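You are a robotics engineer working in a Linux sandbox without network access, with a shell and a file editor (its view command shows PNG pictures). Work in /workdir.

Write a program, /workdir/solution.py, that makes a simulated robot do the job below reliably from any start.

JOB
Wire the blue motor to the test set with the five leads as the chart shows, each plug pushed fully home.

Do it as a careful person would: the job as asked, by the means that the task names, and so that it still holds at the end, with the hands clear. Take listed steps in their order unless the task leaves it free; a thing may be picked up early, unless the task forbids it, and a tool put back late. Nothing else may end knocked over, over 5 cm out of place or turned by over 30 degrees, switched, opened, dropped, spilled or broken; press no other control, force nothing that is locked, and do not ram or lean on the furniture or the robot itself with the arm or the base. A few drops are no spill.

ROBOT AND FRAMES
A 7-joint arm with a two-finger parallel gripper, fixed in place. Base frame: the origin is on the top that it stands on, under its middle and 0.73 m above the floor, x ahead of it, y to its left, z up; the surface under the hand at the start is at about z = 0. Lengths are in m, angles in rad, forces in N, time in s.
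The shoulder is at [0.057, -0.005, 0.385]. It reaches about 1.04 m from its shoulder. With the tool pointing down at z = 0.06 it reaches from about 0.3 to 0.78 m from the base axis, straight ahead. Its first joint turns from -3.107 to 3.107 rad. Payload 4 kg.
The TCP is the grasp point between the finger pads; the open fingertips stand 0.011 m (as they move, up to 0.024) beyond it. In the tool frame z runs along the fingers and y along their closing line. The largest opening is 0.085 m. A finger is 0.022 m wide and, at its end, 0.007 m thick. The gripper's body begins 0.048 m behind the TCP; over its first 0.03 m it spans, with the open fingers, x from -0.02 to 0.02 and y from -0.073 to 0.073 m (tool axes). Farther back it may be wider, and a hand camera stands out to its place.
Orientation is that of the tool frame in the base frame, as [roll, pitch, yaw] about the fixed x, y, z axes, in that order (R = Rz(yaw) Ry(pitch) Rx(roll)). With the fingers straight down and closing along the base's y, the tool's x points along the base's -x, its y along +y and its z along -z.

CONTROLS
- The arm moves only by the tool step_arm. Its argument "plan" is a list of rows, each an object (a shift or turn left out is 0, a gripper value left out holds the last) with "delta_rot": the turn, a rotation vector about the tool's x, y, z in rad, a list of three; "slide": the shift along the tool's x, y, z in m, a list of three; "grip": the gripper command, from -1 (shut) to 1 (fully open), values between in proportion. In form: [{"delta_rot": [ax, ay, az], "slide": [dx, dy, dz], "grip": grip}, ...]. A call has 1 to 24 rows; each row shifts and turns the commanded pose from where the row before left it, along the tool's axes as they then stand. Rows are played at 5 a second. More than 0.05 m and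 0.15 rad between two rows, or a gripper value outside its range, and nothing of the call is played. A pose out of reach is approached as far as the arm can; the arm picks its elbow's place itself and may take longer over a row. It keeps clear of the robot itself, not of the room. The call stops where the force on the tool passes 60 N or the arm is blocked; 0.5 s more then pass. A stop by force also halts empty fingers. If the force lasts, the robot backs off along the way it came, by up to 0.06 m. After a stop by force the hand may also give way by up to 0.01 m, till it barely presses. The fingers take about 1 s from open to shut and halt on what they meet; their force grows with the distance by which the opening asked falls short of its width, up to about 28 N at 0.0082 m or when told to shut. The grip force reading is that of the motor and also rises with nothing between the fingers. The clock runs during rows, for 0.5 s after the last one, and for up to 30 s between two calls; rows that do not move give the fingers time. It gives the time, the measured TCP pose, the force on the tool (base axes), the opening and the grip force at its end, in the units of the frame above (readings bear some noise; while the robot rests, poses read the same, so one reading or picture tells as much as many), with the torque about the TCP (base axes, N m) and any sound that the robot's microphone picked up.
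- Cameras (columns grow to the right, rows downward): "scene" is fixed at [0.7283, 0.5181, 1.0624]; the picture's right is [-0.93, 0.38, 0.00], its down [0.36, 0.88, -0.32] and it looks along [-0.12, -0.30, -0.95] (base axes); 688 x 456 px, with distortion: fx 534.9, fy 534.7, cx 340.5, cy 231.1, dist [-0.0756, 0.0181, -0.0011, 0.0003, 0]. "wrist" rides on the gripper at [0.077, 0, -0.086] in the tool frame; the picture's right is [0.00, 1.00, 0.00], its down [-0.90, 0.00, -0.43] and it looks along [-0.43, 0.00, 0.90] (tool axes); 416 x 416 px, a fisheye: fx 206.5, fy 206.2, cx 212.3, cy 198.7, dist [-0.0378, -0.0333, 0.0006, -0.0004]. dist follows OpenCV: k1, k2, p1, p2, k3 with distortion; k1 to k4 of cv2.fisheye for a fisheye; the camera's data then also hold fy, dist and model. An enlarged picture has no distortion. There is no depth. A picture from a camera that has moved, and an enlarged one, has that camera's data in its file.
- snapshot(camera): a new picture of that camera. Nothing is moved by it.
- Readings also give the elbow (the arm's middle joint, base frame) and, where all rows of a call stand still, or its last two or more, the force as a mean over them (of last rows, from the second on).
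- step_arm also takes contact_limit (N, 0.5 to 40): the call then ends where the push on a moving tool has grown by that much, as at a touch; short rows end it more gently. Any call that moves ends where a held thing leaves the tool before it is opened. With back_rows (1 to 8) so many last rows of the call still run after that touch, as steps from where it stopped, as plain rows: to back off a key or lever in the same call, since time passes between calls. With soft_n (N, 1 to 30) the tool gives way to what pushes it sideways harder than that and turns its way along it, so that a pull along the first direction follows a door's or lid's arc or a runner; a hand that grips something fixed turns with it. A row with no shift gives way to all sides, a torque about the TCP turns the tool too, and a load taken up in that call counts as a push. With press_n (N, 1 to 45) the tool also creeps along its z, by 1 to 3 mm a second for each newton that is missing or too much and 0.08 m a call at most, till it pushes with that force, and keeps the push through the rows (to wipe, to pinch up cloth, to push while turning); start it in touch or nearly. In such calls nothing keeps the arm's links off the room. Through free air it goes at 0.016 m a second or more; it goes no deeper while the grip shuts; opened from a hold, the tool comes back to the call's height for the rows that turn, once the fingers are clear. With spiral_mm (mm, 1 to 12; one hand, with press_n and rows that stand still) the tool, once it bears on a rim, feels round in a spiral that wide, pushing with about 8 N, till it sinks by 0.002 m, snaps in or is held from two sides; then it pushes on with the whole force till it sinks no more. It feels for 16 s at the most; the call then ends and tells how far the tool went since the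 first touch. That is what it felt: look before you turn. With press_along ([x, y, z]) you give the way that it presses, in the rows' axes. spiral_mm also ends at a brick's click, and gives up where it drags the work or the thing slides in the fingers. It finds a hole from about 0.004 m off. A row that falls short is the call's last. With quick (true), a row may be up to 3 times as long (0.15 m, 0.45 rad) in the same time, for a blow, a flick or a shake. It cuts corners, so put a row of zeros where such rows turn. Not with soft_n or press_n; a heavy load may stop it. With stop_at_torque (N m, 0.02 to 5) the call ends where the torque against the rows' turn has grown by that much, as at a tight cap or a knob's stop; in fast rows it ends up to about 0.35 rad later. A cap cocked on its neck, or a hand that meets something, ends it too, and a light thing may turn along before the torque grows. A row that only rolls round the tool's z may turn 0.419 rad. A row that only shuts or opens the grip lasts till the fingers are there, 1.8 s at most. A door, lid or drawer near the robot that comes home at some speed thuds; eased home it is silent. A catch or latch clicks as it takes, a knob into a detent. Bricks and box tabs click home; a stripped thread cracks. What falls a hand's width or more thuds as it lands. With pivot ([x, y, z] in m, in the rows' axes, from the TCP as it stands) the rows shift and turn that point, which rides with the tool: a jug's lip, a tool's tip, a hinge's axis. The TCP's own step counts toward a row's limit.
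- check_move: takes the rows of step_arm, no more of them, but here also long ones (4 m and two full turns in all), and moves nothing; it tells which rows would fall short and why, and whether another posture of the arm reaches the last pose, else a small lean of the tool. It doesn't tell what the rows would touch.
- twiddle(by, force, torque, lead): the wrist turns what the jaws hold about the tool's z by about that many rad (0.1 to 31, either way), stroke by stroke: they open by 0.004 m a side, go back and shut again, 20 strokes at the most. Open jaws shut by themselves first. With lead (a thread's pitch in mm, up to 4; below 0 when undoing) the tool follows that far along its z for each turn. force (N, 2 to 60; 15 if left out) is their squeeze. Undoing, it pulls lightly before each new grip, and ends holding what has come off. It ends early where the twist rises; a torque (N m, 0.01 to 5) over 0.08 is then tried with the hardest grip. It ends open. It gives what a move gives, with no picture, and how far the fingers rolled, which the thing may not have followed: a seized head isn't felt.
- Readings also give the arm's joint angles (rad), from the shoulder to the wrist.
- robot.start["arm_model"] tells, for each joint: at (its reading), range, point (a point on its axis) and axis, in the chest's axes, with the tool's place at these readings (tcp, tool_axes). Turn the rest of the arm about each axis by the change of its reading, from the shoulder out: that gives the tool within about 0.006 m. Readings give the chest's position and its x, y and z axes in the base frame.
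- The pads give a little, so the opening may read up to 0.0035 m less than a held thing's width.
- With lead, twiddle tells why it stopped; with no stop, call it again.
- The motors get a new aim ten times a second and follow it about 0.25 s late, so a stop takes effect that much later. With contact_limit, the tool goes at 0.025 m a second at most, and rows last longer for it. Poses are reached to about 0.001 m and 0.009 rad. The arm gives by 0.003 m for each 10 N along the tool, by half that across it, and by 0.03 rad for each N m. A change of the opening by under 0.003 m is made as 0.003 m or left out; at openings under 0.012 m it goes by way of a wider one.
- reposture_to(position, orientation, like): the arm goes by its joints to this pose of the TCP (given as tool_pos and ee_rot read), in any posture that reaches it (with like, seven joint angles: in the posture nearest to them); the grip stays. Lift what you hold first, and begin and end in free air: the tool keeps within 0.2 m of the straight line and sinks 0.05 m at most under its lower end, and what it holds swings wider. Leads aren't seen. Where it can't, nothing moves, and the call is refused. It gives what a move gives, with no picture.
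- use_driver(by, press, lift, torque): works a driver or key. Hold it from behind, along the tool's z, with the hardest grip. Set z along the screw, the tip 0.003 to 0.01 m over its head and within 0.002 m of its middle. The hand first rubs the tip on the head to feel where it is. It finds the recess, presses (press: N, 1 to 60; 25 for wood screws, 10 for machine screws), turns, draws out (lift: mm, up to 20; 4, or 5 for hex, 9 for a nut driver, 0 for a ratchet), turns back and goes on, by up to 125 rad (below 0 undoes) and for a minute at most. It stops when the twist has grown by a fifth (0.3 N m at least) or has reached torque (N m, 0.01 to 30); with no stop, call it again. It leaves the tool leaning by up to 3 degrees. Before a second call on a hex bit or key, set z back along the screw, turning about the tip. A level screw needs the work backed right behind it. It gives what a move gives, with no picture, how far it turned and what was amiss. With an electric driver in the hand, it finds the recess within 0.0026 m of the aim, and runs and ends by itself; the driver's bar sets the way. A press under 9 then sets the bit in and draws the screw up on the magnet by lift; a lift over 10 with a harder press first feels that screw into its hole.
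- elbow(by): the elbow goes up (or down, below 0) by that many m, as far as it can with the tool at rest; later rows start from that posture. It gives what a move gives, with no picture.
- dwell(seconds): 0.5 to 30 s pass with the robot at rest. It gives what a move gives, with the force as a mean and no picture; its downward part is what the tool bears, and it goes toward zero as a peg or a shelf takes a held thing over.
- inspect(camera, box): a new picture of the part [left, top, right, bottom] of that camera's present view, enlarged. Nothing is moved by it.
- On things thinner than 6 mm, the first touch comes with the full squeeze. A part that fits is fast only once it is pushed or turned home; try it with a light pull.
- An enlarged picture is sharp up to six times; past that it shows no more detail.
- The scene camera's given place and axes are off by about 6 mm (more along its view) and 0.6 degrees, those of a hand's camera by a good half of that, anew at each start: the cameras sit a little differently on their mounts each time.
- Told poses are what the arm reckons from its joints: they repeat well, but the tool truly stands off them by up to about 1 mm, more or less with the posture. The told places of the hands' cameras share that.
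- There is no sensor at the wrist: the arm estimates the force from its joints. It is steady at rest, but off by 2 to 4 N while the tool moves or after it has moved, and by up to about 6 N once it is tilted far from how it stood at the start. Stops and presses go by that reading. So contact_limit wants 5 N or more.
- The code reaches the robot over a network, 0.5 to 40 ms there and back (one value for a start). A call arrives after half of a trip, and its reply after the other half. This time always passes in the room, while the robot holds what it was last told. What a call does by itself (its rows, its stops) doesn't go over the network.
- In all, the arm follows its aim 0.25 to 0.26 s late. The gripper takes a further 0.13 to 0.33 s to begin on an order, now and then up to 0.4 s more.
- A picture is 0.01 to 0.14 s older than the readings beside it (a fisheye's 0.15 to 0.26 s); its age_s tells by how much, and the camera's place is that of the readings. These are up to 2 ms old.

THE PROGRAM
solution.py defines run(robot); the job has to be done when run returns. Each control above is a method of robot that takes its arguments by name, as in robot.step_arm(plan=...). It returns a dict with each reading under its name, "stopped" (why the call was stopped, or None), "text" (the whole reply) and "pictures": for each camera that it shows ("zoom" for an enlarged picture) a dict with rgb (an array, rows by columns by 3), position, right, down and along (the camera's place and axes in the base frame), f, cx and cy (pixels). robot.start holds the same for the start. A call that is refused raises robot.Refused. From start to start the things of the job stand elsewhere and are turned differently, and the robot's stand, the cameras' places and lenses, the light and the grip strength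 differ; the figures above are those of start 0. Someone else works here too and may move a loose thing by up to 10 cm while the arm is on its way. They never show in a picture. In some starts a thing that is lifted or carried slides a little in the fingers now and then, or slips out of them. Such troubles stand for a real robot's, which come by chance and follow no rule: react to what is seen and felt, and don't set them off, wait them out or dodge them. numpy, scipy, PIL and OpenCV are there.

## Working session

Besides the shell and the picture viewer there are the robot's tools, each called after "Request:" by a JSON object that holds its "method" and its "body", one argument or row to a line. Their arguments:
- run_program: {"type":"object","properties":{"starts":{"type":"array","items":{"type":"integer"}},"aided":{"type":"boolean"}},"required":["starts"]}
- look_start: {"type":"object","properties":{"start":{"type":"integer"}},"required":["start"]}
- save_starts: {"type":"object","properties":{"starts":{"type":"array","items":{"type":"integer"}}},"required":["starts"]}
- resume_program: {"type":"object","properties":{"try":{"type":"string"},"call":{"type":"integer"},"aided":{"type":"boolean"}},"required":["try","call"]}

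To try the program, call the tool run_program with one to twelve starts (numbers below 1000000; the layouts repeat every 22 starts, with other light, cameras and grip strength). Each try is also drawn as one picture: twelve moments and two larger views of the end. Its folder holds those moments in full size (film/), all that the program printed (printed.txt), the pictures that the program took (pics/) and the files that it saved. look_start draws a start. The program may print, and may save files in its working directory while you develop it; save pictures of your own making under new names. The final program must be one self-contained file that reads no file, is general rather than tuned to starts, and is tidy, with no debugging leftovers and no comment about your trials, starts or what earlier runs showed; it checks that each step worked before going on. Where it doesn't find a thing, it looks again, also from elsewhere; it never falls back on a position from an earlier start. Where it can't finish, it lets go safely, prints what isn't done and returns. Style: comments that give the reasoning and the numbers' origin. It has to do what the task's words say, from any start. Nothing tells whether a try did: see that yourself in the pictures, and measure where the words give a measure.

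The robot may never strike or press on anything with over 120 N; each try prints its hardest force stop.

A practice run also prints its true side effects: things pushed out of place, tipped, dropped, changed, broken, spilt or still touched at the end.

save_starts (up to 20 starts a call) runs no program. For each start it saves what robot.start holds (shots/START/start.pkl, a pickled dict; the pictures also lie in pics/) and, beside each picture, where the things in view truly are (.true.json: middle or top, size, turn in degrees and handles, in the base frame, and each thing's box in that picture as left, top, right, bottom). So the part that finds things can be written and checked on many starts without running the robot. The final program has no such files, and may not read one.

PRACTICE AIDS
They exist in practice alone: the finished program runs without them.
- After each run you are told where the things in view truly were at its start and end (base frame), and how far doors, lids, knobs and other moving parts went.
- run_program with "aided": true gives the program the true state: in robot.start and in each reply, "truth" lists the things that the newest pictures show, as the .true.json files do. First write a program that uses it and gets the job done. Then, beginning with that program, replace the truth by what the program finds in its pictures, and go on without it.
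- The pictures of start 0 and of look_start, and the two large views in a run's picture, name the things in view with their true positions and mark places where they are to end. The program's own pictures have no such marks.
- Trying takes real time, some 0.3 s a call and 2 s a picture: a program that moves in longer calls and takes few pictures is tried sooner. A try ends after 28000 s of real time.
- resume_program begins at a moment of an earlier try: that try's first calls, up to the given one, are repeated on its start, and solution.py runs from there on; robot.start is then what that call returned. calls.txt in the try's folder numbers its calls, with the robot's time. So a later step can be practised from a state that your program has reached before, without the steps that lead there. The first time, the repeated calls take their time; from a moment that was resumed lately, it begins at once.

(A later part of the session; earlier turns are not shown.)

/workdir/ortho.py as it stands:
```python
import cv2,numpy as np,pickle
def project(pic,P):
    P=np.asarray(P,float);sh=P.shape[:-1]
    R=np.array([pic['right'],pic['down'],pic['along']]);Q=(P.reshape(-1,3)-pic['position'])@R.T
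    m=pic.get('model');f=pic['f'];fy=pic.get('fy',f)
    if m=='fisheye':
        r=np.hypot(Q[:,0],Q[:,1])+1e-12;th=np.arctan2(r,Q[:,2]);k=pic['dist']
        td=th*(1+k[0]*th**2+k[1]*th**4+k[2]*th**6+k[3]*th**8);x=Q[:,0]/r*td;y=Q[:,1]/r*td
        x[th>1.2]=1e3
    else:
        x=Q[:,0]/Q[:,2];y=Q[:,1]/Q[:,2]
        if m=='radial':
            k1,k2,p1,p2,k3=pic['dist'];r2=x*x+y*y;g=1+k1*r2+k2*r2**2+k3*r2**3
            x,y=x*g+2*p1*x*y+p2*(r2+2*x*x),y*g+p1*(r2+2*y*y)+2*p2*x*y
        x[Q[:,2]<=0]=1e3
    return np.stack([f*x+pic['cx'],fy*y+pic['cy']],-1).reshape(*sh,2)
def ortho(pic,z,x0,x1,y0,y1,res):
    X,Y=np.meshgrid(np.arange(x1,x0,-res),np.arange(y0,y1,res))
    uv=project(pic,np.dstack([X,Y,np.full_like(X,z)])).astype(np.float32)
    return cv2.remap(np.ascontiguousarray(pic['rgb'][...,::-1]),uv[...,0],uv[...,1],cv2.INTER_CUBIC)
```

```bash
cd /workdir && cat src/d_job.py
```

```text
# ---------------------------------------------------------------- the workplace

CRUISE_Z = 0.25         # the lowest point of the hand passes over seated cables at this height
CAMERA_TILT = rad(25.5)  # the camera looks this far off the tool's z, toward the fingers


def aloft(pose):
    return shifted(pose, UP * max(0.0, CRUISE_Z - apply(pose, hand_points(0.02))[:, 2].min()))


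def view_pose(target, distance, side, tilt, aim):
    """The tool pose that shows the target `aim` above the picture's middle, clear of the fingers."""
    rotation = hand_rotation(side, tilt)
    ray = np.array([np.sin(aim - CAMERA_TILT), 0, np.cos(aim - CAMERA_TILT)])
    return frame(target - rotation @ (CAMERA_AT + distance * ray), rotation)


class Cell:
    """What is known of the workplace, and the ways to look at it."""

    def __init__(self, robot):
        self.robot, self.arm = robot, Arm(robot)
        self.motor, self.test_set = new_motor(), new_test_set()
        self.devices = (self.motor, self.test_set)
        self.mount = np.eye(4)
        self.lens = robot.start["pictures"]["wrist"]
        self.bench = None       # frame under the test set, x along the leads, y to the front
        self.backdrop = []
        self.overview, self.loose = None, []
        self.ground = None      # outline of the part of the bench that things were seen to lie on

    def obstacles(self):
        boxes = STAND + self.backdrop
        for device in self.devices:
            if device.pose is not None:
                boxes = boxes + device.boxes() + device.plug_boxes()
        return boxes

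    def set_bench(self, yaw):
        """Lay the bench frame, and keep the arm off the chart and the wall behind the devices."""
        self.bench = flat_frame(*self.test_set.pose[:2, 3], 0.0, yaw)
        # The chart (0.42 m wide, 0.265 m high) leans back by 33 degrees; at the worst its
        # foot is right behind the test set.
        foot = flat_frame(*self.test_set.pose[:2, 3], 0.0, bearing(self.test_set.pose[:3, 0]))
        chart = Box(foot @ frame((0, -0.085, 0), turn([rad(33), 0, 0])), (-0.3, -0.1, 0), (0.3, 0, 0.32))
        # The wall is 0.39 m or more behind the test set, and surely behind where the arm is.
        links = apply(inverse(self.bench), self.arm.model.forward(self.arm.joints)[2][0])
        wall = Box(self.bench, (-2, -2, -1), (2, min(-0.37, links[:, 1].min() - 0.08), 2))
        self.backdrop = [chart, wall]

    def snapshot(self):
        return Picture(self.robot.snapshot(camera="wrist")["pictures"]["wrist"], self.mount)

    def enlarge(self, points):
        """An enlarged picture of the part of the wrist camera's view that holds the points."""
        # The camera's told place rides with the tool, so the lens's first picture tells the box.
        lens = Picture(self.lens, self.mount)
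        lens.pose = self.arm.pose @ frame(CAMERA_AT, turn([0, -CAMERA_TILT, 0]) @ turn(UP * np.pi / 2)) @ self.mount
        # Beyond 125 px from the middle an undistorted picture spends its pixels on the rim.
        pixels = np.clip(lens.project(points), lens.centre - 125, lens.centre + 125)
        middle = (pixels.min(0) + pixels.max(0)) / 2
        half = max(np.ptp(pixels, axis=0).max() / 2, 35)       # six times is the sharpest
        middle = np.clip(middle, lens.centre - 125 + half, lens.centre + 125 - half)
        box = np.round(np.r_[middle - half, middle + half]).astype(int).tolist()
        return Picture(self.robot.inspect(camera="wrist", box=box)["pictures"]["zoom"], self.mount)

    def rise(self):
        above = aloft(self.arm.pose)
        if apart(self.arm.pose, above)[0] > 0.005:
            self.arm.attempt([above])

    def go_to(self, poses):
        """Take the hand to the first of the poses that it can get to from above."""
        self.rise()
        boxes = self.obstacles() + [BENCH]
        for pose in poses:
            way = [aloft(pose), pose]
            if hand_clearance(boxes, in_steps(way[0], way), self.arm.gap).min() < 0.012:
                continue
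            if self.arm.travel(way, boxes):
                self.arm.move([pose])
                self.arm.rest()
                return True
        return False

    def look_down(self, target, distance, side, aim=rad(15)):
        """Put the camera over the target, with its side as near to `side` as the arm allows."""
        return self.go_to(view_pose(target, distance, side + rad(swing), CAMERA_TILT - aim + rad(lean), aim)
                          for lean in (0, 20, -20) for swing in (0, 45, -45, 90, -90, 180))

    def spot(self, device, picture, centre, reach):
        """Take the device's rough pose from a wide picture, if it shows there."""
        score, pose = match_panel(picture, device, centre, reach, rad(np.arange(-180, 180, 6)))
        # A panel in full view correlates by 0.6 to 0.8, other things by 0.45 at most.
        if score > 0.5:
            device.pose = match_panel(picture, device, pose[:3, 3], 0.02,
                                      bearing(pose[:3, 0]) + rad(np.arange(-6, 6.1, 1.5)))[1]
        return score > 0.5

    def find_devices(self):
        """Rough poses of both devices, from the first picture or from high above the bench."""
        picture, centre = Picture(self.lens, self.mount), np.array([0.45, 0.1, 0.1])
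        lookouts = iter([(15, 0.5, 0), (-20, 0.5, 0), (50, 0.45, 0), (0, 0.6, -90), (0, 0.4, -90), (-60, 0.45, 0)])
        while not all([device.pose is not None or self.spot(device, picture, centre, 0.35) for device in self.devices]):
            toward, radius, side = next(lookouts, (None,) * 3)
            if toward is None:
                raise Trouble("the motor or the test set is nowhere to be seen")
            centre = np.array([radius * np.cos(rad(toward)), radius * np.sin(rad(toward)), 0.1])
            self.look_down(centre, 0.37, rad(toward + side))
            picture = self.snapshot()
        across = self.test_set.pose[:3, 3] - self.motor.pose[:3, 3]
        self.set_bench(bearing(across / np.linalg.norm(across) + self.motor.pose[:3, 0] + self.test_set.pose[:3, 0]))

    def read_rings(self, device, reach, names):
        """An enlarged picture of those sockets, and the rings found in it."""
        around = np.vstack([plane_grid(device.socket(name), *[0.01 + reach] * 3).reshape(-1, 3) for name in names])
        picture = self.enlarge(around)
        return picture, find_rings(picture, device, reach)

    def survey(self):
        """Find both devices and measure the camera's mount on their rings."""
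        self.find_devices()
        # Views from several sides and slants tell a shifted camera from a shifted device.
        views = [(self.test_set, 0, 20), (self.test_set, -90, -25), (self.test_set, -90, 20),
                 (self.motor, -90, -25), (self.motor, 0, 20), (self.motor, 90, 20), (self.motor, -90, 40)]
        sightings = []
        for device, side, tilt in views:
            middle = apply(device.pose, (*np.mean(list(device.sockets.values()), axis=0), 0))
            side = bearing(device.pose[:3, 0]) + rad(side)
            if not self.go_to(view_pose(middle, 0.21, side + rad(swing), rad(tilt), rad(10)) for swing in (0, 30, -30)):
                continue
            picture, rings = self.read_rings(device, 0.012, device.sockets)
            if len(rings) >= 4:
                pose, misfit = fit_panel(picture, device, rings, np.array([0.01, 0.01, 0.003, 0.01, 0.01, 0.1]))
                if misfit < 0.0004:
                    device.pose = pose
                    sightings.append((picture, device, rings))
        if any(sum(seen is device for _, seen, _ in sightings) < 2 for device in self.devices):
            raise Trouble("too few good views of the sockets")
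        self.mount, poses = calibrate(sightings)
        for device, pose in poses.items():
            device.pose = pose

    def bench_view(self, picture, centre, radius):
        return BenchView(picture, centre, radius, self.obstacles() + finger_boxes(self.arm.pose, self.arm.gap))

    def lookouts(self, device):
        """Places (u, v, camera side) in the bench frame to look down on, the device's own end first."""
        motor = apply(inverse(self.bench), self.motor.pose[:3, 3])[0]
        ends = [(motor - 0.13, 0.16, np.pi), (0.14, 0.16, 0.0)]
        own, other = ends if device is self.motor else ends[::-1]
        return [own, (motor / 2, 0.10, -np.pi / 2), (own[0], 0.04, own[2]), other, (motor / 2, 0.2, own[2])]

    def overlook(self, u, v, side):
        """Look down on that part of the bench, and note the loose plugs there."""
        centre = apply(self.bench, (u, v, 0))
        if not self.look_down(centre, 0.38, bearing(self.bench[:3, 0]) + side):
            return []
        self.overview = self.bench_view(self.snapshot(), centre, 0.36)
        self.loose = self.overview.plugs()
        return self.loose

    def map_ground(self):
        """The bench's edges aren't known; but it surely is there between the things on it."""
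        things = [corner for device in self.devices for corner in device.boxes()[0].corners()]
        for device in (self.test_set, self.motor):
            things += [plug.middle for plug in self.overlook(*self.lookouts(device)[0]) if plug.likeness > 0.6]
        self.ground = cv2.convexHull(np.array(things, np.float32)[:, :2].copy())

    def look_closer(self, plug):
        """The plug as an enlarged picture shows it, or None if there is none after all."""
        around = plane_grid(frame(plug.middle), 0.045, 0.045, 0.045).reshape(-1, 3)
        picture = self.enlarge(around)
        view = self.bench_view(picture, plug.middle, 0.06)
        seen = view.plug_near(plug.colour, plug.middle)
        if seen.likeness < 0.35 or not view.sees(seen.middle):
            return None
        return Plug(plug.colour, fit_outline(picture, seen.pose, (0, 0.0015, 0.0025, 0.06, 0, 0)), seen.likeness, view)

    def find_plug(self, colour, device):
        for u, v, side in self.lookouts(device):
            centre = apply(self.bench, (u, v, 0))
            plugs = [plug for plug in self.overlook(u, v, side) if plug.colour == colour]
            # Sure ones first, and of a lead's two plugs the nearer.
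            for plug in sorted(plugs, key=lambda plug: np.linalg.norm(plug.middle - centre) + (plug.likeness < 0.55)):
                camera = self.overview.picture
                if np.abs(camera.project(plug.middle) - camera.centre).max() > 100:
                    self.look_down(plug.middle, 0.38, bearing(self.bench[:3, 0]) + side)
                seen = self.look_closer(plug)
                if seen:
                    self.loose = [other for other in self.loose if other is not plug]
                    return seen
        raise Trouble(f"no loose {colour} plug is to be seen")
```

```bash
cd /workdir && cat src/e_job.py; cat exp.py rec.py lib.py dbg.sh ov.py
```

```text
# ---------------------------------------------------------------- the job

HOVER = 0.045           # height above a grip for the last look
LOOK_GAP = 0.04         # the fingers leave the plug and its surroundings in view
OVER = PIN + 0.06       # height above a seat at which the pin passes over seated plugs
BACK_OFF = frame((0, 0, -0.04))     # along the fingers, this takes the pads off a seated plug


class Grip:
    """A way to take a lying plug.

    The pads meet it `back` behind its front face, tilted by `tilt` toward the camera's
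    side (the pin's, unless `flip`) and rolled by `roll` about the plug.  They open to
    `gap`, and their lowest corner comes down to `floor` above the bench.
    """

    def __init__(self, back, gap, tilt=np.pi / 2 - SLANT, roll=0.0, flip=False, floor=0.0):
        self.back, self.gap, self.tilt, self.roll, self.flip, self.floor = back, gap, tilt, roll, flip, floor

    def pose(self, plug):
        sink = (PLUG_RADIUS - self.floor - (self.gap / 2 + PAD_THICK) * abs(np.sin(self.roll))) / np.cos(self.roll)
        # The plug's axis cuts a chord off the pad's lowest corner; its middle is the grip point.
        slope = np.tan(max(self.tilt, 1e-3))
        ahead = (min(sink / slope, 2 * PAD_HALF) - sink * slope) / 2
        point = np.array([-PAD_HALF, 0, TIP_Z]) + turn([0, -self.tilt, 0]) @ (ahead, 0, -sink)
        rotation = turn(plug[:3, 2] * self.roll) @ hand_rotation(bearing(plug[:3, 2]) + np.pi * self.flip, self.tilt)
        return frame(apply(plug, (0, 0, -self.back)) - rotation @ point, rotation)

    def along(self):
        """The stretch of the plug beside which the pads are lower than a cable's top."""
        reach = 0.0055 if self.tilt > 0.3 else PAD_HALF
        return -self.back + np.linspace(-reach, reach, 12)

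    def lands_free(self, plug):
        """Whether the pads come down on bare bench, and shut without catching a cable."""
        across = np.arange(0.009, self.gap / 2 + PAD_THICK + 0.0005, 0.001)
        return plug.view.clutter(plug.pose, np.r_[across, -across], self.along(), but=plug.colour) < 0.85

    def is_crossed(self, plug):
        """Whether another cable lies across the plug just there."""
        return plug.view.clutter(plug.pose, (-0.003, 0.0, 0.003), self.along(), but=plug.colour) > 0.85


# Grips from which a plug can go straight into its socket.  Nearer than 0.018 m to the
# front the pads would meet the panel, farther than 0.024 m they would leave the body.
FINE_GRIPS = [Grip(back, gap) for gap in (0.022, 0.018) for back in (0.021, 0.024, 0.018)]
# Grips that only serve to move a plug to a bare spot, the best first.  Most stay above
# the cables; the rolled ones lean the hand off a device, those on the pin get in
# between plugs that lie side by side.
ROUGH_GRIPS = [Grip(back, 0.018 if back > 0 else 0.011, rad(tilt), rad(roll), flip, 0.001 if roll else 0.0045)
               for backs, rolls in (((0.015, 0.023, 0.007), (0,)), ((0.03, -0.013), (0,)), ((0.015, 0.027), (14, -14)))
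               for tilt, flip in ((0, False), (20, False), (0, True), (20, True), (40, False), (40, True))
               for back in backs for roll in rolls if back > 0 or not tilt]


class Wiring(Cell):
    def __init__(self, robot):
        super().__init__(robot)
        self.trail = []         # while a plug is held: the poses that lead back to where it lay

    def neighbours_clear(self, grip, plug):
        """The least distance from the hand, in the grip's pose, to other loose plugs."""
        boxes = [box for other in self.loose if np.linalg.norm(other.middle - plug[:3, 3]) < 0.15
                 for box in other.boxes()]
        return hand_clearance(boxes, [grip.pose(plug)], grip.gap).min() if boxes else 1.0

    def descent(self, grip, plug):
        """The way down to a grip and the hand's least distance to the devices on it."""
        pose = grip.pose(plug)
        way = [aloft(pose), shifted(pose, UP * HOVER), pose]
        boxes = self.obstacles()
        return way, min(hand_clearance(boxes, in_steps(way[0], way[1:2]), LOOK_GAP).min(),
                        hand_clearance(boxes, in_steps(way[1], way[2:], step=0.015), grip.gap).min())

    def seats(self, device, socket, held):
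        """Tool poses that hold the plug home, clear of seated plugs; the hand leans back if it can."""
        for lean in rad([-90, -115, -65, -140, -40, 180, 0, 135, 90, 45]):
            seat = device.socket(socket) @ frame(rotation=hand_rotation(lean, 0)) @ inverse(held)
            way = in_steps(shifted(seat, UP * OVER), [seat, seat @ BACK_OFF], step=0.01)
            if hand_clearance(self.obstacles() + [BENCH], way, 0.02).min() > 0.001:
                yield lean, seat

    def carries(self, start, device, seat, held):
        """Ways from a grip to above a seat; the plug comes in from the front, trailing its cable."""
        lift, over = shifted(start, UP * 0.03), shifted(seat, UP * OVER)
        front = shifted(over, device.pose[:3, 1] * 0.10)
        for swing, rise in ((0.5, 0.7), (0.2, 1.0), (0.0, 1.0), (0.2, 1.4)):
            middle = frame(blend(lift, front, 0.6)[:3, 3], blend(lift, front, swing)[:3, :3])
            middle[2, 3] = lift[2, 3] + rise * (front[2, 3] - lift[2, 3])
            way = [lift, middle, front, over]
            poses = in_steps(lift, way[1:], step=0.02)
            tips = np.array([apply(pose @ held, (0, 0, PIN)) for pose in poses])
            if min(hand_clearance(self.obstacles(), poses, 0.013).min(), clearance(self.obstacles(), tips).min()) > 0.004:
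                yield way

    def approach(self, plug, device, socket):
        """Go above the plug in a posture that does for the whole way to the socket.

        Returns the grip, the hand's lean at the socket and the carry, or None.
        """
        # A neighbour that is brushed by a millimetre just rolls aside.
        grip = next((grip for grip in FINE_GRIPS if grip.lands_free(plug) and not grip.is_crossed(plug)
                     and self.neighbours_clear(grip, plug.pose) > -0.001 and self.descent(grip, plug.pose)[1] > 0.005), None)
        if not grip:
            return None
        down = self.descent(grip, plug.pose)[0]
        held = inverse(down[-1]) @ plug.pose
        seats = list(self.seats(device, socket, held))
        for least, choice in ((0.55, seats[:4]), (0.0, seats)):
            for lean, seat in choice:
                for carry in itertools.islice(self.carries(down[-1], device, seat, held), 2):
                    if self.arm.travel(down + carry + [seat, seat @ BACK_OFF], self.obstacles() + [BENCH], least):
                        return grip, lean, carry
        return None

    def pick_up(self, plug, grip):
        """From above the plug: look once more, go down and shut.  Returns the plug's pose in the hand."""
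        arm = self.arm
        arm.open_to(LOOK_GAP)
        arm.move([shifted(grip.pose(plug.pose), UP * HOVER)])
        arm.rest()
        seen = self.look_closer(plug)
        if not seen or np.linalg.norm(seen.middle - plug.middle) > 0.008 or abs(wrap(seen.yaw - plug.yaw)) > 0.25:
            raise Trouble(f"the {plug.colour} plug has moved")
        pose = grip.pose(seen.pose)
        arm.open_to(grip.gap)
        arm.settle_at(shifted(pose, UP * 0.016))
        # A touch on the bench fixes the plug's depth in the pads better than the told pose does.
        arm.attempt([shifted(pose, -UP * (0.0 if grip.floor else 0.004))], step=0.004, contact_limit=7)
        if arm.pose[2, 3] - pose[2, 3] > 0.0028:
            raise Trouble("the fingers landed on something")
        arm.open_to(0)
        self.trail = [arm.pose]
        return inverse(pose) @ seen.pose

    def carry(self, way):
        for pose in way:
            self.trail.append(pose)
        self.arm.move(way, step=0.025, angle=0.1)

    def put_down(self, pose, gap):
        """Lower the held plug to the pose, let go and lift the fingers off it."""
        self.arm.attempt([shifted(pose, UP * 0.001)], step=0.005, contact_limit=7)
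        self.arm.open_to(gap)
        self.trail = []
        self.arm.attempt([shifted(self.arm.pose, UP * 0.03)], step=0.015)

    def bare_spots(self, plug, device):
        """Poses near the plug at which a fine grip would have room, the best first."""
        way_out = bearing(self.bench[:3, 0]) + (np.pi if device is self.motor else 0)
        shifts = np.arange(-0.18, 0.181, 0.01)
        trials = np.array(list(itertools.product(shifts, shifts, rad([0, 15, -15, 30, -30]))))
        fronts = apply(flat_frame(*plug.pose[:3, 3], way_out), trials * (1, 1, 0))
        pins = np.c_[np.cos(way_out + trials[:, 2]), np.sin(way_out + trials[:, 2]), np.zeros(len(trials))]
        # The pads need 0.02 m to each side of the body, the pin and the tail half as much.
        along, need = np.array([(0.012, 0.01), (-0.008, 0.017), (-0.02, 0.021), (-0.032, 0.019), (-0.05, 0.008)]).T
        spare = (self.overview.bare_radius(fronts[:, None] + along[:, None] * pins[:, None], plug.colour) - need).min(1)
        # Sideways is best: forward drags the cable, and back lays it in loops.
        merit = np.minimum(spare, 0.012) - 0.08 * np.hypot(1.4 * trials[:, 0], trials[:, 1]) - 0.008 * np.abs(trials[:, 2])
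        anchors = [other.socket(name)[:3, 3] + UP * 0.07 for other in self.devices
                   for name, colour in other.wired.items() if colour == plug.colour]
        for i in np.argsort(-merit):
            spot = lying_plug(*fronts[i, :2], way_out + trials[i, 2])
            middle = apply(spot, BODY_MIDDLE)
            if (spare[i] > -0.003 and np.linalg.norm(middle - plug.middle) > 0.02
                    and cv2.pointPolygonTest(self.ground, middle[:2].tolist(), True) > 0
                    and all(np.linalg.norm(anchor - middle) < CABLE_LENGTH - 0.07 for anchor in anchors)
                    and hand_clearance(self.obstacles(), [FINE_GRIPS[0].pose(spot)], LOOK_GAP).min() > 0.015):
                yield spot

    def rough_grips(self, plug):
        """The rough grips that keep off the devices, those that touch least else first."""
        def cost(grip):
            return (max(0.0, 0.001 - self.neighbours_clear(grip, plug.pose)) / 0.001 + 2 * grip.is_crossed(plug)
                    + 2 * (grip.floor < 0.004 and not grip.lands_free(plug)))

        return (grip for grip in sorted(ROUGH_GRIPS, key=cost) if self.descent(grip, plug.pose)[1] > 0.004)

    def move_aside(self, plug, device):
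        """Lay a plug that can't be taken for its socket where it can."""
        spots = list(itertools.islice(self.bare_spots(plug, device), 0, 60, 20))
        for spot, grip in itertools.product(spots, itertools.islice(self.rough_grips(plug), 12)):
            down, end = self.descent(grip, plug.pose)[0], grip.pose(spot)
            # The last bit goes pin first, which lays the cable straight behind the plug.
            way = [shifted(down[-1], UP * 0.025), shifted(end, UP * 0.025 - spot[:3, 2] * 0.02), shifted(end, UP * 0.01)]
            if (hand_clearance(self.obstacles(), in_steps(way[0], way[1:] + [end], step=0.02), grip.gap).min() > 0.004
                    and self.arm.travel(down + way + [end], self.obstacles() + [BENCH])):
                self.debug("rough", vars(grip), spot[:3, 3] - plug.pose[:3, 3])
                self.pick_up(plug, grip)
                if self.arm.gap < 0.002:
                    raise Trouble(f"the fingers missed the {plug.colour} plug")
                self.carry(way)
                self.put_down(end, self.arm.gap + 0.007)
                return
        raise Trouble(f"there is no way to get at the {plug.colour} plug")

    def held_pose(self, held):
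        """The plug's pose in the hand, as the camera sees it now."""
        plug = self.arm.pose @ held
        picture = self.enlarge(apply(plug, plug_patch((-0.012, 0.012), (-BODY - 0.012, PIN + 0.004))))
        return inverse(self.arm.pose) @ fit_held(picture, plug)

    def remeasure(self, device, socket):
        """Correct the device's pose by its free rings, seen in the posture in which the plug goes in."""
        free = sorted((name for name in device.sockets if name not in device.wired),
                      key=lambda name: np.linalg.norm(np.subtract(device.sockets[name], device.sockets[socket])))
        picture, rings = self.read_rings(device, 0.005, free[:3])
        if not rings:
            raise Trouble(f"the sockets of the {device.name} are not where they were")
        pose, misfit = fit_panel(picture, device, rings, np.array([0.003, 0.003, 0.0005, 0.001, 0.001, 0.005]))
        if misfit > 0.0004:
            raise Trouble(f"the sockets of the {device.name} don't fit their pattern")
        self.debug("rings", list(rings), device.socket(socket), pose @ frame((*device.sockets[socket], 0)))
        device.pose = pose

    def push_home(self, seat):
        arm = self.arm

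        def height():
            return arm.pose[2, 3] - seat[2, 3]

        arm.settle_at(shifted(seat, UP * (PIN + 0.004)))
        # The pin slides in for 0.009 m against 6 N at most, so more force means it is on the rim.
        arm.attempt([shifted(seat, UP * (PIN - 0.008))], step=0.002, contact_limit=10)
        if height() > PIN - 0.003:
            arm.play([{}] * 3, press_n=10, spiral_mm=5, press_along=(arm.pose[:3, :3].T @ -UP).tolist())
            if height() > PIN - 0.003:
                raise Trouble("the pin didn't find the hole")
        arm.attempt([shifted(arm.pose, -UP * (height() + 0.012))], step=0.002, contact_limit=28)
        if "snap" not in arm.reading["text"]:
            raise Trouble("the plug didn't snap home")

    def wire(self, colour, device, socket):
        arm = self.arm
        plug = self.find_plug(colour, device)
        plan = self.approach(plug, device, socket)
        if not plan:
            self.move_aside(plug, device)
            return
        grip, lean, carry = plan
        held = self.pick_up(plug, grip)
        if not 0.011 < arm.gap < 0.015:
            raise Trouble("the fingers didn't get the plug alone")
        self.carry(carry)
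        arm.rest()
        self.remeasure(device, socket)
        self.debug("over", held, self.held_pose(held))
        seat = device.socket(socket) @ frame(rotation=hand_rotation(lean, 0)) @ inverse(held)
        self.push_home(seat)
        self.debug("home", np.degrees(lean), seat, arm.pose)
        arm.open_to(0.022)
        self.trail = []
        device.wired[socket] = colour
        arm.attempt([arm.pose @ BACK_OFF], step=0.02)
        arm.rest()
        self.enlarge(apply(device.socket(socket), [(-0.02, -0.02, 0), (0.02, 0.02, 0.05)]))

    def recover(self):
        """Take a plug that is still held back to where it lay, and free the hand."""
        arm = self.arm
        if self.trail and arm.gap > 0.002:
            nearest = int(np.argmin([apart(arm.pose, pose)[0] for pose in self.trail]))
            arm.attempt(self.trail[nearest:0:-1], step=0.025, angle=0.1)
            self.put_down(self.trail[0], arm.gap + 0.007)
        self.trail = []
        self.rise()

    def work(self):
        self.survey()
        self.map_ground()
        # Cables run from the test set's sockets toward the motor, so that side comes first.
        steps = [(colour, self.motor, sockets[1]) for colour, sockets in CHART.items()]
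        steps += sorted(((colour, self.test_set, sockets[0]) for colour, sockets in CHART.items()),
                        key=lambda step: SET_SOCKETS[step[2]][0])
        for colour, device, socket in steps:
            for _ in range(4):
                if socket not in device.wired:
                    self.debug("=====", colour, device.name)
                    try:
                        self.wire(colour, device, socket)
                    except Trouble as trouble:
                        self.debug("TROUBLE", trouble)
                        self.recover()
        self.rise()

    def debug(self, *a):
        pass
from sol import *
from rec import *
np.set_printoptions(precision=4,suppress=True,linewidth=200)
class W(Wiring):
    def debug(s,tag,*a):
        a=list(a)
        if len(a)>1 and getattr(a[-1],'shape',0)==(4,4):
            d=inverse(a[-2])@a[-1];a[-2:]=[np.round(d[:3,3]*1000,1)]
        if a and isinstance(a[0],dict): a[0]=[round(float(v),3) for v in a[0].values()]
        out('DBG',tag,*a)
def run(robot):
    rb=Rec(robot);c=W(rb);rb.job=c
    try: c.work()
    finally: out('DBG ===== END',len(c.motor.wired)+len(c.test_set.wired),'real',round(time.time()-rb.t0))
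"""Development only: a robot proxy that records calls, pictures and truth."""
import pickle, time, numpy as np, cv2, traceback, sys, os
KNOWN=('time_s','tool_pos','ee_rot','contact_force','wrist_torque','finger_gap','gripper_force','joint angles','elbow','chest position','chest axes',"joints allow a turn about the tool's z of",'mean force')
def out(*a):
    with open('log.txt','a') as f: print(*a,file=f)
class Rec:
    def __init__(s,robot,n0=0):
        s._r=robot;s.start=robot.start;s.Refused=robot.Refused;s.n=n0;s.last=robot.start;s.t0=time.time()
        os.makedirs('rec',exist_ok=True)
        pickle.dump(robot.start,open('start.pkl','wb'))
        s.truth=robot.start.get('truth');s.job=None
    def __getattr__(s,name):
        f=getattr(s._r,name)
        def call(**k):
            s.n+=1
            who='/'.join(fr.name for fr in traceback.extract_stack()[:-1] if fr.filename.endswith('sol.py'))[-60:]
            try: r=f(**k)
            except s.Refused as e:
                out(s.n,name,'REFUSED',e,who);raise
            if r.get('truth'): s.truth=r['truth']
            if 'tool_pos' in r:
                s.last=r
                extra=[l[:80] for l in r['text'].split('\n') if l.split(':')[0] not in KNOWN]
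                out(s.n,name[:4],'t',r['time_s'],'p',r['tool_pos'],'F',r['contact_force'],'gap',r['finger_gap'],'q',np.round(r['joint angles'],1).tolist(),who.split('/',0)[0][-34:],extra or '')
            elif name=='check_move':
                if 'would fall short' in r['text']: out(s.n,'check',r['text'][:170],who[-30:])
            for cam,pic in r.get('pictures',{}).items():
                st={}
                if s.job is not None:
                    st=dict(mount=s.job.mount,motor=s.job.motor.pose,test_set=s.job.test_set.pose,wired=(dict(s.job.motor.wired),dict(s.job.test_set.wired)),bench=s.job.bench)
                pickle.dump(dict(pic=pic,last={a:b for a,b in s.last.items() if a not in('pictures','truth')},truth=r.get('truth'),who=who,state=st),open(f'rec/{s.n:04d}.pkl','wb'))
                out(s.n,'pic',cam,'f',pic['f'],who[-40:])
            return r
        return call
from sol import *
import pickle,glob,json,time,sys
from mont import mont
np.set_printoptions(precision=4,suppress=True,linewidth=160)
class FakeRobot:
    class Refused(Exception): pass
    def __init__(s,start): s.start=start
    def check_move(s,**k): return {}
def load(f,cls=None):
    d=pickle.load(open(f,'rb'));st=d['state']
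    c=(cls or Wiring)(FakeRobot(pickle.load(open(f.rsplit('/',2)[0]+'/start.pkl','rb'))))
    c.arm.reading=d['last'];c.mount=st['mount'];c.motor.pose=st['motor'];c.test_set.pose=st['test_set'];c.motor.wired,c.test_set.wired=st['wired']
    if st['bench'] is not None: c.set_bench(bearing(st['bench'][:3,0]))
    return c,Picture(d['pic'],st['mount']),d
def recs(pat,who):
    for f in sorted(glob.glob(f'runs/{pat}/rec/*.pkl')):
        if who in pickle.load(open(f,'rb'))['who']: yield f
def draw(p,pts=(),label='',col=(255,0,255)):
    im=np.ascontiguousarray(p.rgb[...,::-1].astype(np.uint8))
    for x in (p.project(pts) if len(pts) else []): cv2.circle(im,(int(x[0]*8),int(x[1]*8)),8,col,-1,cv2.LINE_AA,3)
    cv2.putText(im,label,(4,14),0,0.5,(0,0,255),1);return im
def tag(f): return f.split('/')[1].replace('_start','/')+'/'+f[-8:-4]
#!/bin/bash
for d in /workdir/runs/$1; do echo -n "## $(basename $d)"; awk '/^[0-9]/{n=$1} /^DBG/{ if ($2=="=====") printf "\n[%s]", n; $1=""; printf "%s;", $0}' $d/log.txt | sed "s/===== //; s/  */ /g; s/\[ /[/g; s/'//g"; echo; done
from lib import *
# usage: ov.py run who cols height [from to]
run,who,cols,h=sys.argv[1:5];lo,hi=(int(x) for x in (sys.argv[5:7] or (0,9999)))
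ims=[]
for f in sorted(glob.glob(f'runs/{run}/rec/*.pkl')):
    if not lo<=int(f[-8:-4])<=hi: continue
    d=pickle.load(open(f,'rb'))
    if not any(w in d['who'] for w in who.split(',')): continue
    im=np.ascontiguousarray(d['pic']['rgb'][...,::-1])
    if 'model' in d['pic']: im=np.ascontiguousarray(im[30:290,82:342])
    im=cv2.resize(im,(int(h),int(h)),interpolation=cv2.INTER_AREA if im.shape[0]>int(h) else cv2.INTER_CUBIC)
    cv2.putText(im,f[-8:-4]+' '+d['who'].split('/')[-2][:12],(4,14),0,0.5,(0,0,255),1);ims.append(im)
mont(ims,'v/m.png',int(cols),int(h))
```

View /workdir/start0/pics/000_scene.png

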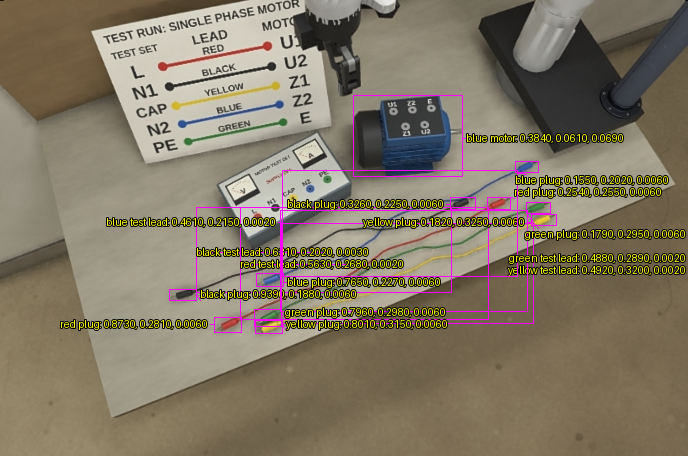

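View /workdir/start0/pics/000_wrist.png

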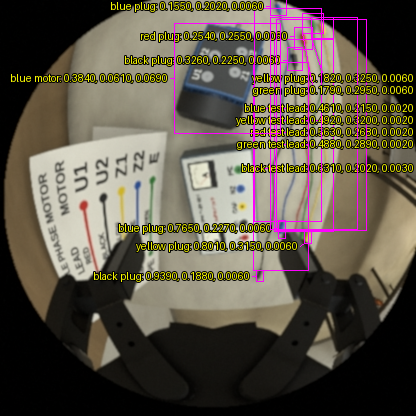

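```bash
cd /workdir && ls runs runs/014_start0 runs/014_start0/film shots | head -120; ./dbg.sh '014*'; cat dev.py show.py mont.py; cat shots/0/*.true.json | head -c 3000; ls shots/0 shots/0/*
```

```text
runs:
003_start0
004_start2
005_start0
006_start0
007_start13
007_start15
008_start15
009_start15
010_start19
011_start10
012_start0
012_start13
012_start20
012_start5
013_start0
013_start20
014_start0
014_start20
014_start5

runs/014_start0:
calls.txt
film
film.png
log.txt
pics
printed.txt
rec
solution.py
start.pkl

runs/014_start0/film:
00_0s.png
01_27s.png
02_77s.png
03_109s.png
04_165s.png
05_210s.png
06_304s.png
07_376s.png
08_532s.png
09_667s.png
10_866s.png
11_934s.png

shots:
0
1
10
11
12
13
14
15
16
17
18
19
2
20
21
22
23
24
25
26
27
28
29
3
30
31
32
33
34
35
36
37
38
39
4
5
6
7
8
9
## 014_start0
[53] yellow motor; rings [U1, Z2, Z1, U2] [-1.2 0.9 0.3]; over [0.3 0.3 0.6]; home -90.0 [-0.1 -0.5 0.5];
[85] black motor; rough [0.015, 0.018, 0.0, 0.0, 0.0, 0.004] [0.0109 0.0195 -0. ];
[108] black motor; rings [Z2, E] [1.5 -1.3 1.6]; over [0.3 0.4 -0.3]; home 0.0 [1.1 -0.4 1.4];
[140] red motor; rings [U1, Z2, E] [-1.5 1. -1.3]; over [-0.2 0.3 -0.2]; home -90.0 [2.5 -0.7 2.6];
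[172] blue motor; rings [Z2, E] [0.1 0.1 -0.2]; over [-0.3 0.2 0.1]; home -90.0 [0.6 -0.7 1.3];
[208] green motor; rough [0.015, 0.018, 0.0, 0.0, 0.0, 0.004] [0.0114 0.0295 -0. ];
[229] green motor; rough [0.015, 0.018, 0.0, 0.0, 0.0, 0.004] [-0.0023 -0.0499 -0. ];
[250] green motor; rings [E] [-0.2 -0.6 0.3]; over [3. 0.6 -0.2]; TROUBLE the plug didnt snap home;
[285] green motor; rings [E] [0.2 -0.8 -0.1]; over [0.1 -0. -0.2]; home -90.0 [1.8 -0.6 3.3];
[313] green test set; rough [0.023, 0.018, 0.349, 0.0, 0.0, 0.004] [-0.0376 0.0518 0. ];
[336] green test set; rough [0.015, 0.018, 0.349, 0.0, 0.0, 0.004] [-0.039 0.0218 0. ];
[360] green test set; TROUBLE no loose green plug is to be seen;
[387] green test set; TROUBLE no loose green plug is to be seen;
[413] blue test set; rings [CAP, N2, PE] [-0.3 -0.2 -0.1]; over [-0.4 0.3 0.4]; home -90.0 [0.4 -0.9 -0.4];
[442] yellow test set; rough [0.015, 0.018, 0.0, 0.0, 0.0, 0.004] [0.0281 -0.0414 0. ];
[468] yellow test set; rough [0.015, 0.018, 0.0, 0.0, 0.0, 0.004] [0.0081 -0.0404 0. ]; TROUBLE the arm stopped: stopped in row 3: the held thing left the tool; the commanded pose is now the measured one;
[499] yellow test set; rough [0.015, 0.018, 0.0, 0.0, 0.0, 0.004] [0.0019 0.04 0. ];
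[527] yellow test set; TROUBLE no loose yellow plug is to be seen;
[553] black test set; rough [0.015, 0.018, 0.349, -0.244, 0.0, 0.001] [-0.0186 0.0309 0. ];
[573] black test set; rings [L, N1, CAP] [0.2 0.2 0.4]; over [-1. 0.2 0.9]; home -90.0 [0.3 -0.6 -1.1];
[605] red test set; rings [L, CAP] [-0.1 -0.5 -0.2]; over [0.7 0.1 0.5]; TROUBLE the plug didnt snap home;
[642] red test set; rings [L, CAP] [-0. 0.1 -0. ]; over [-0.3 0.4 0.8]; home -90.0 [0.3 -0.9 -0.3];
[677] END 8 real 1175;
## 014_start20
[52] yellow motor; rings [U1, Z2, Z1, U2] [-0.1 -0.1 -0.3]; over [-0.5 0. 1.3]; home -65.0 [-0.9 -0.3 -0.4];
[82] black motor; rough [0.015, 0.018, 0.0, 0.0, 0.0, 0.004] [-0.01 0.06 -0. ];
[106] black motor; rings [U1, Z2, E, U2] [-0.1 0.2 0.6]; over [-0.2 -0.2 -0.6]; home 180.0 [0.2 0.1 0.6];
[138] red motor; rings [U1, Z2, E] [0.3 -0.5 -0.6]; over [1.3 0.1 0.4]; home -65.0 [-0.6 -0.3 0.3];
[167] blue motor; rough [0.015, 0.018, 0.0, 0.0, 0.0, 0.004] [0.01 0.02 -0. ];
[195] blue motor; rough [0.015, 0.018, 0.0, 0.0, 0.0, 0.004] [0.01 0.02 -0. ];
[221] blue motor; rough [0.015, 0.018, 0.0, 0.0, 0.0, 0.004] [0.01 0.02 -0. ];
[247] blue motor; rough [0.015, 0.018, 0.0, 0.0, 0.0, 0.004] [0.01 -0.02 -0. ];
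[272] green motor; rings [Z2, E] [-0.1 -0.1 0.1]; over [0.3 0.2 0.8]; home -65.0 [-0.8 -0.2 -0.1];
[303] green test set; rings [N1, CAP, N2, PE] [-0.5 0.1 -0.6]; over [-0.2 0.3 1.1]; home -90.0 [-0.9 -0.5 -0.7];
[333] blue test set; rings [L, N1, CAP, N2] [0. 0.1 -0. ]; over [0.1 0. 0.5]; home -90.0 [-0.1 -0.5 -0.5];
[374] yellow test set; rough [0.007, 0.018, 0.698, 0.0, 0.0, 0.004] [-0. 0.02 0. ];
[396] yellow test set; rings [L, N1, CAP] [0.2 -0.2 0.4]; over [-0.2 0. -0.9]; home -90.0 [0.8 -0.3 0.5];
[431] black test set; rough [0.015, 0.018, 0.349, 0.0, 0.0, 0.004] [-0.0201 0.08 0. ];
[454] black test set; rings [L, N1] [0.1 -0.4 -0.1]; over [-0.5 -0.2 -0.7]; home -90.0 [0.5 -0.3 0.9];
[488] red test set; rings [L] [-0.1 -0. 0.3]; over [-0.4 -0.1 0. ]; home -90.0 [0.2 -0.6 0.2];
[523] END 9 real 802;
## 014_start5
[64] yellow motor; rough [0.015, 0.018, 0.0, 0.0, 0.0, 0.004] [-0.0069 -0.0213 -0. ];
[84] yellow motor; rough [0.015, 0.018, 0.0, 0.0, 0.0, 0.004] [0.0212 0.0072 -0. ];
[108] yellow motor; rough [0.015, 0.018, 0.0, 0.0, 0.0, 0.004] [-0.014 -0.0142 -0. ];
[132] yellow motor; rough [0.015, 0.018, 0.0, 0.0, 0.0, 0.004] [0.0212 0.0072 -0. ];
[153] black motor; rings [U1, Z2, Z1, U2] [-0. -0.4 -0. ]; over [-0.4 0.2 -0.3]; home -65.0 [0.6 -0.3 0.1];
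[183] red motor; rough [0.015, 0.018, 0.0, 0.0, 0.0, 0.004] [0.0211 0.0214 -0. ];
[207] red motor; rings [U1, Z2, Z1] [-0.1 0.1 -0.2]; over [-0.3 0.5 -1. ]; home -65.0 [0.5 -0.4 0.5];
[240] blue motor; rings [E, Z1] [-0. -0.1 0.1]; over [0.2 0.3 0.4]; home 0.0 [-0.2 0.1 -0.9];
[269] green motor; rough [0.015, 0.018, 0.0, 0.0, 0.0, 0.004] [-0.021 -0.0355 -0. ];
[297] green motor; rough [0.015, 0.018, 0.0, 0.0, 0.0, 0.004] [0.0211 0.0214 -0. ];
[324] green motor; rough [0.015, 0.018, 0.0, 0.0, 0.0, 0.004] [-0.021 -0.0355 -0. ];
[349] green motor; rough [0.015, 0.018, 0.0, 0.0, 0.0, 0.004] [0.0211 0.0214 -0. ];
[370] green test set; rough [0.015, 0.018, 0.349, 0.0, 0.0, 0.004] [0.0211 0.0214 0. ];
[392] green test set; rough [0.015, 0.018, 0.349, 0.0, 0.0, 0.004] [0.0211 0.0214 0. ];
[415] green test set; TROUBLE no loose green plug is to be seen;
[443] green test set; TROUBLE no loose green plug is to be seen;
[468] blue test set; TROUBLE there is no way to get at the blue plug;
[474] blue test set; TROUBLE there is no way to get at the blue plug;
[480] blue test set; TROUBLE there is no way to get at the blue plug;
[486] blue test set; TROUBLE there is no way to get at the blue plug;
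[492] yellow test set; rings [N1, CAP, N2] [-0.1 0.3 -0. ]; over [-0.9 -0. -0.5]; home -115.0 [0.7 -0.3 0.3];
[530] black test set; rough [0.015, 0.018, 0.0, 0.0, 0.0, 0.004] [0.042 0.0568 0. ];
[581] black test set; rings [L, N1, N2, PE] [0.1 -0.2 0.1]; over [-0.1 -0.3 -0.5]; home -65.0 [0.9 -0.4 -0.2];
[613] red test set; rings [L, N2] [-0. -0.2 0.2]; over [-0.4 -0.3 -0.6]; home -90.0 [0.6 -0. 0.5];
[649] END 6 real 836;
import numpy as np, os, sys, time, pickle, cv2
from scipy.spatial.transform import Rotation as Rot
from ortho import project
np.set_printoptions(precision=4,suppress=True,linewidth=160)
def rv2m(v): return Rot.from_rotvec(v).as_matrix()
def m2rv(M): return Rot.from_matrix(M).as_rotvec()
def pose(r): return np.array(r['tool_pos'],float), Rot.from_euler('xyz', r['ee_rot']).as_matrix()
def ori(psi,beta):
    # camera side at azimuth psi, tool z tilted by beta toward it
    return rv2m([0,0,psi])@np.diag([1.,-1,-1])@rv2m([0,beta,0])
rad=np.radians
class Kin:
    def __init__(s,st):
        m=st['arm_model'];c=np.array(st['chest position'])
        s.q0=np.array(m['at']);s.lim=np.array(m['range']);s.pt=np.array(m['point'])+c
        s.ax=np.array(m['axis']);s.ax/=np.linalg.norm(s.ax,axis=1)[:,None]
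        s.p0=np.array(m['tcp'])+c;s.R0=Rot.from_matrix(np.array(m['tool_axes']).T).as_matrix()
    def fk(s,q):
        R=np.eye(3);t=np.zeros(3);P=[];A=[]
        for i in range(7):
            P.append(R@s.pt[i]+t);A.append(R@s.ax[i])
            Ri=cv2.Rodrigues(s.ax[i]*(q[i]-s.q0[i]))[0]
            t=t+R@(s.pt[i]-Ri@s.pt[i]);R=R@Ri
        return R@s.p0+t,R@s.R0,np.array(P),np.array(A)
    def ik(s,p,R,q,it=60):
        q=np.array(q,float)
        for k in range(it):
            pc,Rc,P,A=s.fk(q)
            e=np.r_[p-pc,0.3*cv2.Rodrigues(R@Rc.T)[0].ravel()]
            if np.linalg.norm(e)<2e-4: return q,True
            J=np.vstack([np.cross(A,pc-P).T,0.3*A.T])
            dq=J.T@np.linalg.solve(J@J.T+1e-4*np.eye(6),e)
            dq*=min(1,0.4/np.abs(dq).max())
            q=np.clip(q+dq,s.lim[:,0]+.02,s.lim[:,1]-.02)
        return q,False
def out(*a):
    with open('log.txt','a') as f: print(*a,file=f)
class Dev:
    def __init__(s,robot):
        s.rb=robot;s.r=robot.start;s.pics=[]
        s.kin=Kin(robot.start) if 'arm_model' in robot.start else None
    @property
    def p(s): return pose(s.r)[0]
    @property
    def R(s): return pose(s.r)[1]
    def log(s,tag=''):
        r=s.r;out(tag,'t',r['time_s'],'p',r['tool_pos'],'F',r['contact_force'],'gap',r['finger_gap'],r['gripper_force'],'q',r['joint angles'],
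          [l[:70] for l in r['text'].split('\n') if l.split(':')[0] not in('time_s','tool_pos','ee_rot','contact_force','wrist_torque','finger_gap','gripper_force','joint angles','elbow','chest position','chest axes',"joints allow a turn about the tool's z of")])
    def rows(s,way,v=0.03,w=0.12,pivot=None):
        p0,R0=pose(s.r);rows=[]
        for p,R in way:
            p=np.array(p,float);rv=m2rv(R0.T@R)
            n=int(max(1,np.ceil(np.linalg.norm(p-p0)/v),np.ceil(np.linalg.norm(rv)/w)));Rc=R0
            for i in range(n):
                rows.append({'slide':[float(x) for x in Rc.T@((p-p0)/n)],'delta_rot':[float(x) for x in rv/n]});Rc=Rc@rv2m(rv/n)
            p0,R0=p,R
        return rows
    def path(s,way,grip=None,v=0.03,w=0.12,tag='go',**k):
        rows=s.rows(way,v,w)
        if grip is not None: rows[0]['grip']=grip
        for i in range(0,len(rows),24):
            s.r=s.rb.step_arm(plan=rows[i:i+24],**k)
            if s.r['stopped']: break
        s.log(tag)
    def go(s,p,R=None,**k): s.path([(p,s.R if R is None else R)],**k)
    def grip(s,gap):
        s.r=s.rb.step_arm(plan=[{'grip':float(np.clip(2*gap/0.085-1,-1,1))}]);s.log('grip')
    def dwell(s,t=0.5): s.r=s.rb.dwell(seconds=t)
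    def repost(s,p,R,like=None):
        k={} if like is None else {'like':[float(x) for x in like]}
        s.r=s.rb.reposture_to(position=[float(x) for x in p],orientation=[float(x) for x in Rot.from_matrix(R).as_euler('xyz')],**k);s.log('repost')
    def keep(s,pic,tag):
        pic=dict(pic);pic['tag']=tag;pic['tp'],pic['tR']=pose(s.r);s.pics.append(pic)
        cv2.imwrite(f'p{len(s.pics):02d}_{tag}.png',pic['rgb'][...,::-1]);pickle.dump(s.pics,open('pics.pkl','wb'));return pic
    def snap(s,cam='wrist',tag='s'):
        z=s.rb.snapshot(camera=cam);s.truth=z.get('truth');return s.keep(z['pictures'][cam],tag)
    def insp(s,cam,box,tag='z'):
        z=s.rb.inspect(camera=cam,box=[int(round(b)) for b in box]);return s.keep(z['pictures']['zoom'],tag)
    def scene_at(s,P,half=0.15,tag='sc'):
        if not hasattr(s,'sc'): s.sc=s.rb.start['pictures'].get('scene') or s.rb.snapshot(camera='scene')['pictures']['scene']
        u,v=project(s.sc,np.array(P));h=half*s.sc['f']/np.linalg.norm(s.sc['position']-P);h=min(h,227)
        w=h*1.5;u=np.clip(u,w,688-w);v=np.clip(v,h,456-h)
        return s.insp('scene',[u-w,v-h,u+w,v+h],tag)
def truth_plugs(truth,col):
    L=[t for t in truth if t['name']==col+' test lead'][0];out=[]
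    ends=np.array(L['corners'])
    for t in truth:
        if t['name']==col+' plug':
            c=np.array(t['centre']);e=ends[np.argmin(np.linalg.norm(ends-c,axis=1))];a=c-e;a[2]=0
            out.append((c,a/np.linalg.norm(a)))
    return sorted(out,key=lambda x:np.hypot(*x[0][:2]))
def best_q(d,poses,n=40,seed=0):
    best=None;rng=np.random.default_rng(seed)
    for k in range(n):
        q0=[np.arctan2(poses[0][0][1],poses[0][0][0])+rng.uniform(-.5,.5),0.8,rng.uniform(-.7,.7),1.5,rng.uniform(-3,3),rng.uniform(-2,2),rng.uniform(-3,3)]
        q,ok=d.kin.ik(*poses[0],q0);q1=q;s=9
        for p,R in poses:
            if not ok: break
            q,ok=d.kin.ik(p,R,q);s=min(s,d.kin.fk(q)[2][3][2]+0.2*min(0.5,np.min(np.minimum(q-d.kin.lim[:,0],d.kin.lim[:,1]-q))))
        if ok and (best is None or s>best[0]): best=(s,q1)
    return None if best is None else best[1]
def grab(d,g,R,G,gap=0.024,up=0.2):
    p=g-R@G
    pre=p+[0,0,up]
    q=best_q(d,[(pre,R),(p,R)]);d.repost(pre,R,q)
    d.go(p+[0,0,0.03],R,grip=2*gap/0.085-1)
    d.go(p,R,v=0.01,contact_limit=10);d.grip(0)
    return p
import sys,pickle,cv2,numpy as np
from mont import mont
ims=[]
for f in sys.argv[3:]:
    d=pickle.load(open(f,'rb'));im=np.ascontiguousarray(d['pic']['rgb'][...,::-1])
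    cv2.putText(im,f.split('/')[-3][4:]+'/'+f[-8:-4],(4,14),0,0.5,(0,0,255),1);ims.append(im)
mont(ims,'v/m.png',int(sys.argv[1]),int(sys.argv[2]))
import sys,cv2,numpy as np
def mont(files,out,cols=3,h=416):
    ims=[]
    for f in files:
        im=cv2.imread(f) if isinstance(f,str) else f
        im=cv2.resize(im,(int(im.shape[1]*h/im.shape[0]),h),interpolation=cv2.INTER_AREA if im.shape[0]>h else cv2.INTER_CUBIC)
        if isinstance(f,str): cv2.putText(im,f.split('/')[-1][:-4],(4,14),0,0.45,(0,0,255),1)
        ims.append(im)
    rows=[np.hstack(ims[i:i+cols]) for i in range(0,len(ims),cols)]
    W=max(r.shape[1] for r in rows)
    cv2.imwrite(out,np.vstack([np.pad(r,((0,0),(0,W-r.shape[1]),(0,0))) for r in rows]))
if __name__=='__main__':
    mont(sys.argv[3:],'/workdir/v/m.png',int(sys.argv[1]),int(sys.argv[2]))
shots/0/start.pkl

shots/0:
pics
start.pkl

shots/0/pics:
000_scene.json
000_scene.png
000_scene.true.json
000_wrist.json
000_wrist.png
000_wrist.true.jsoncat: 'shots/0/*.true.json': No such file or directory
```

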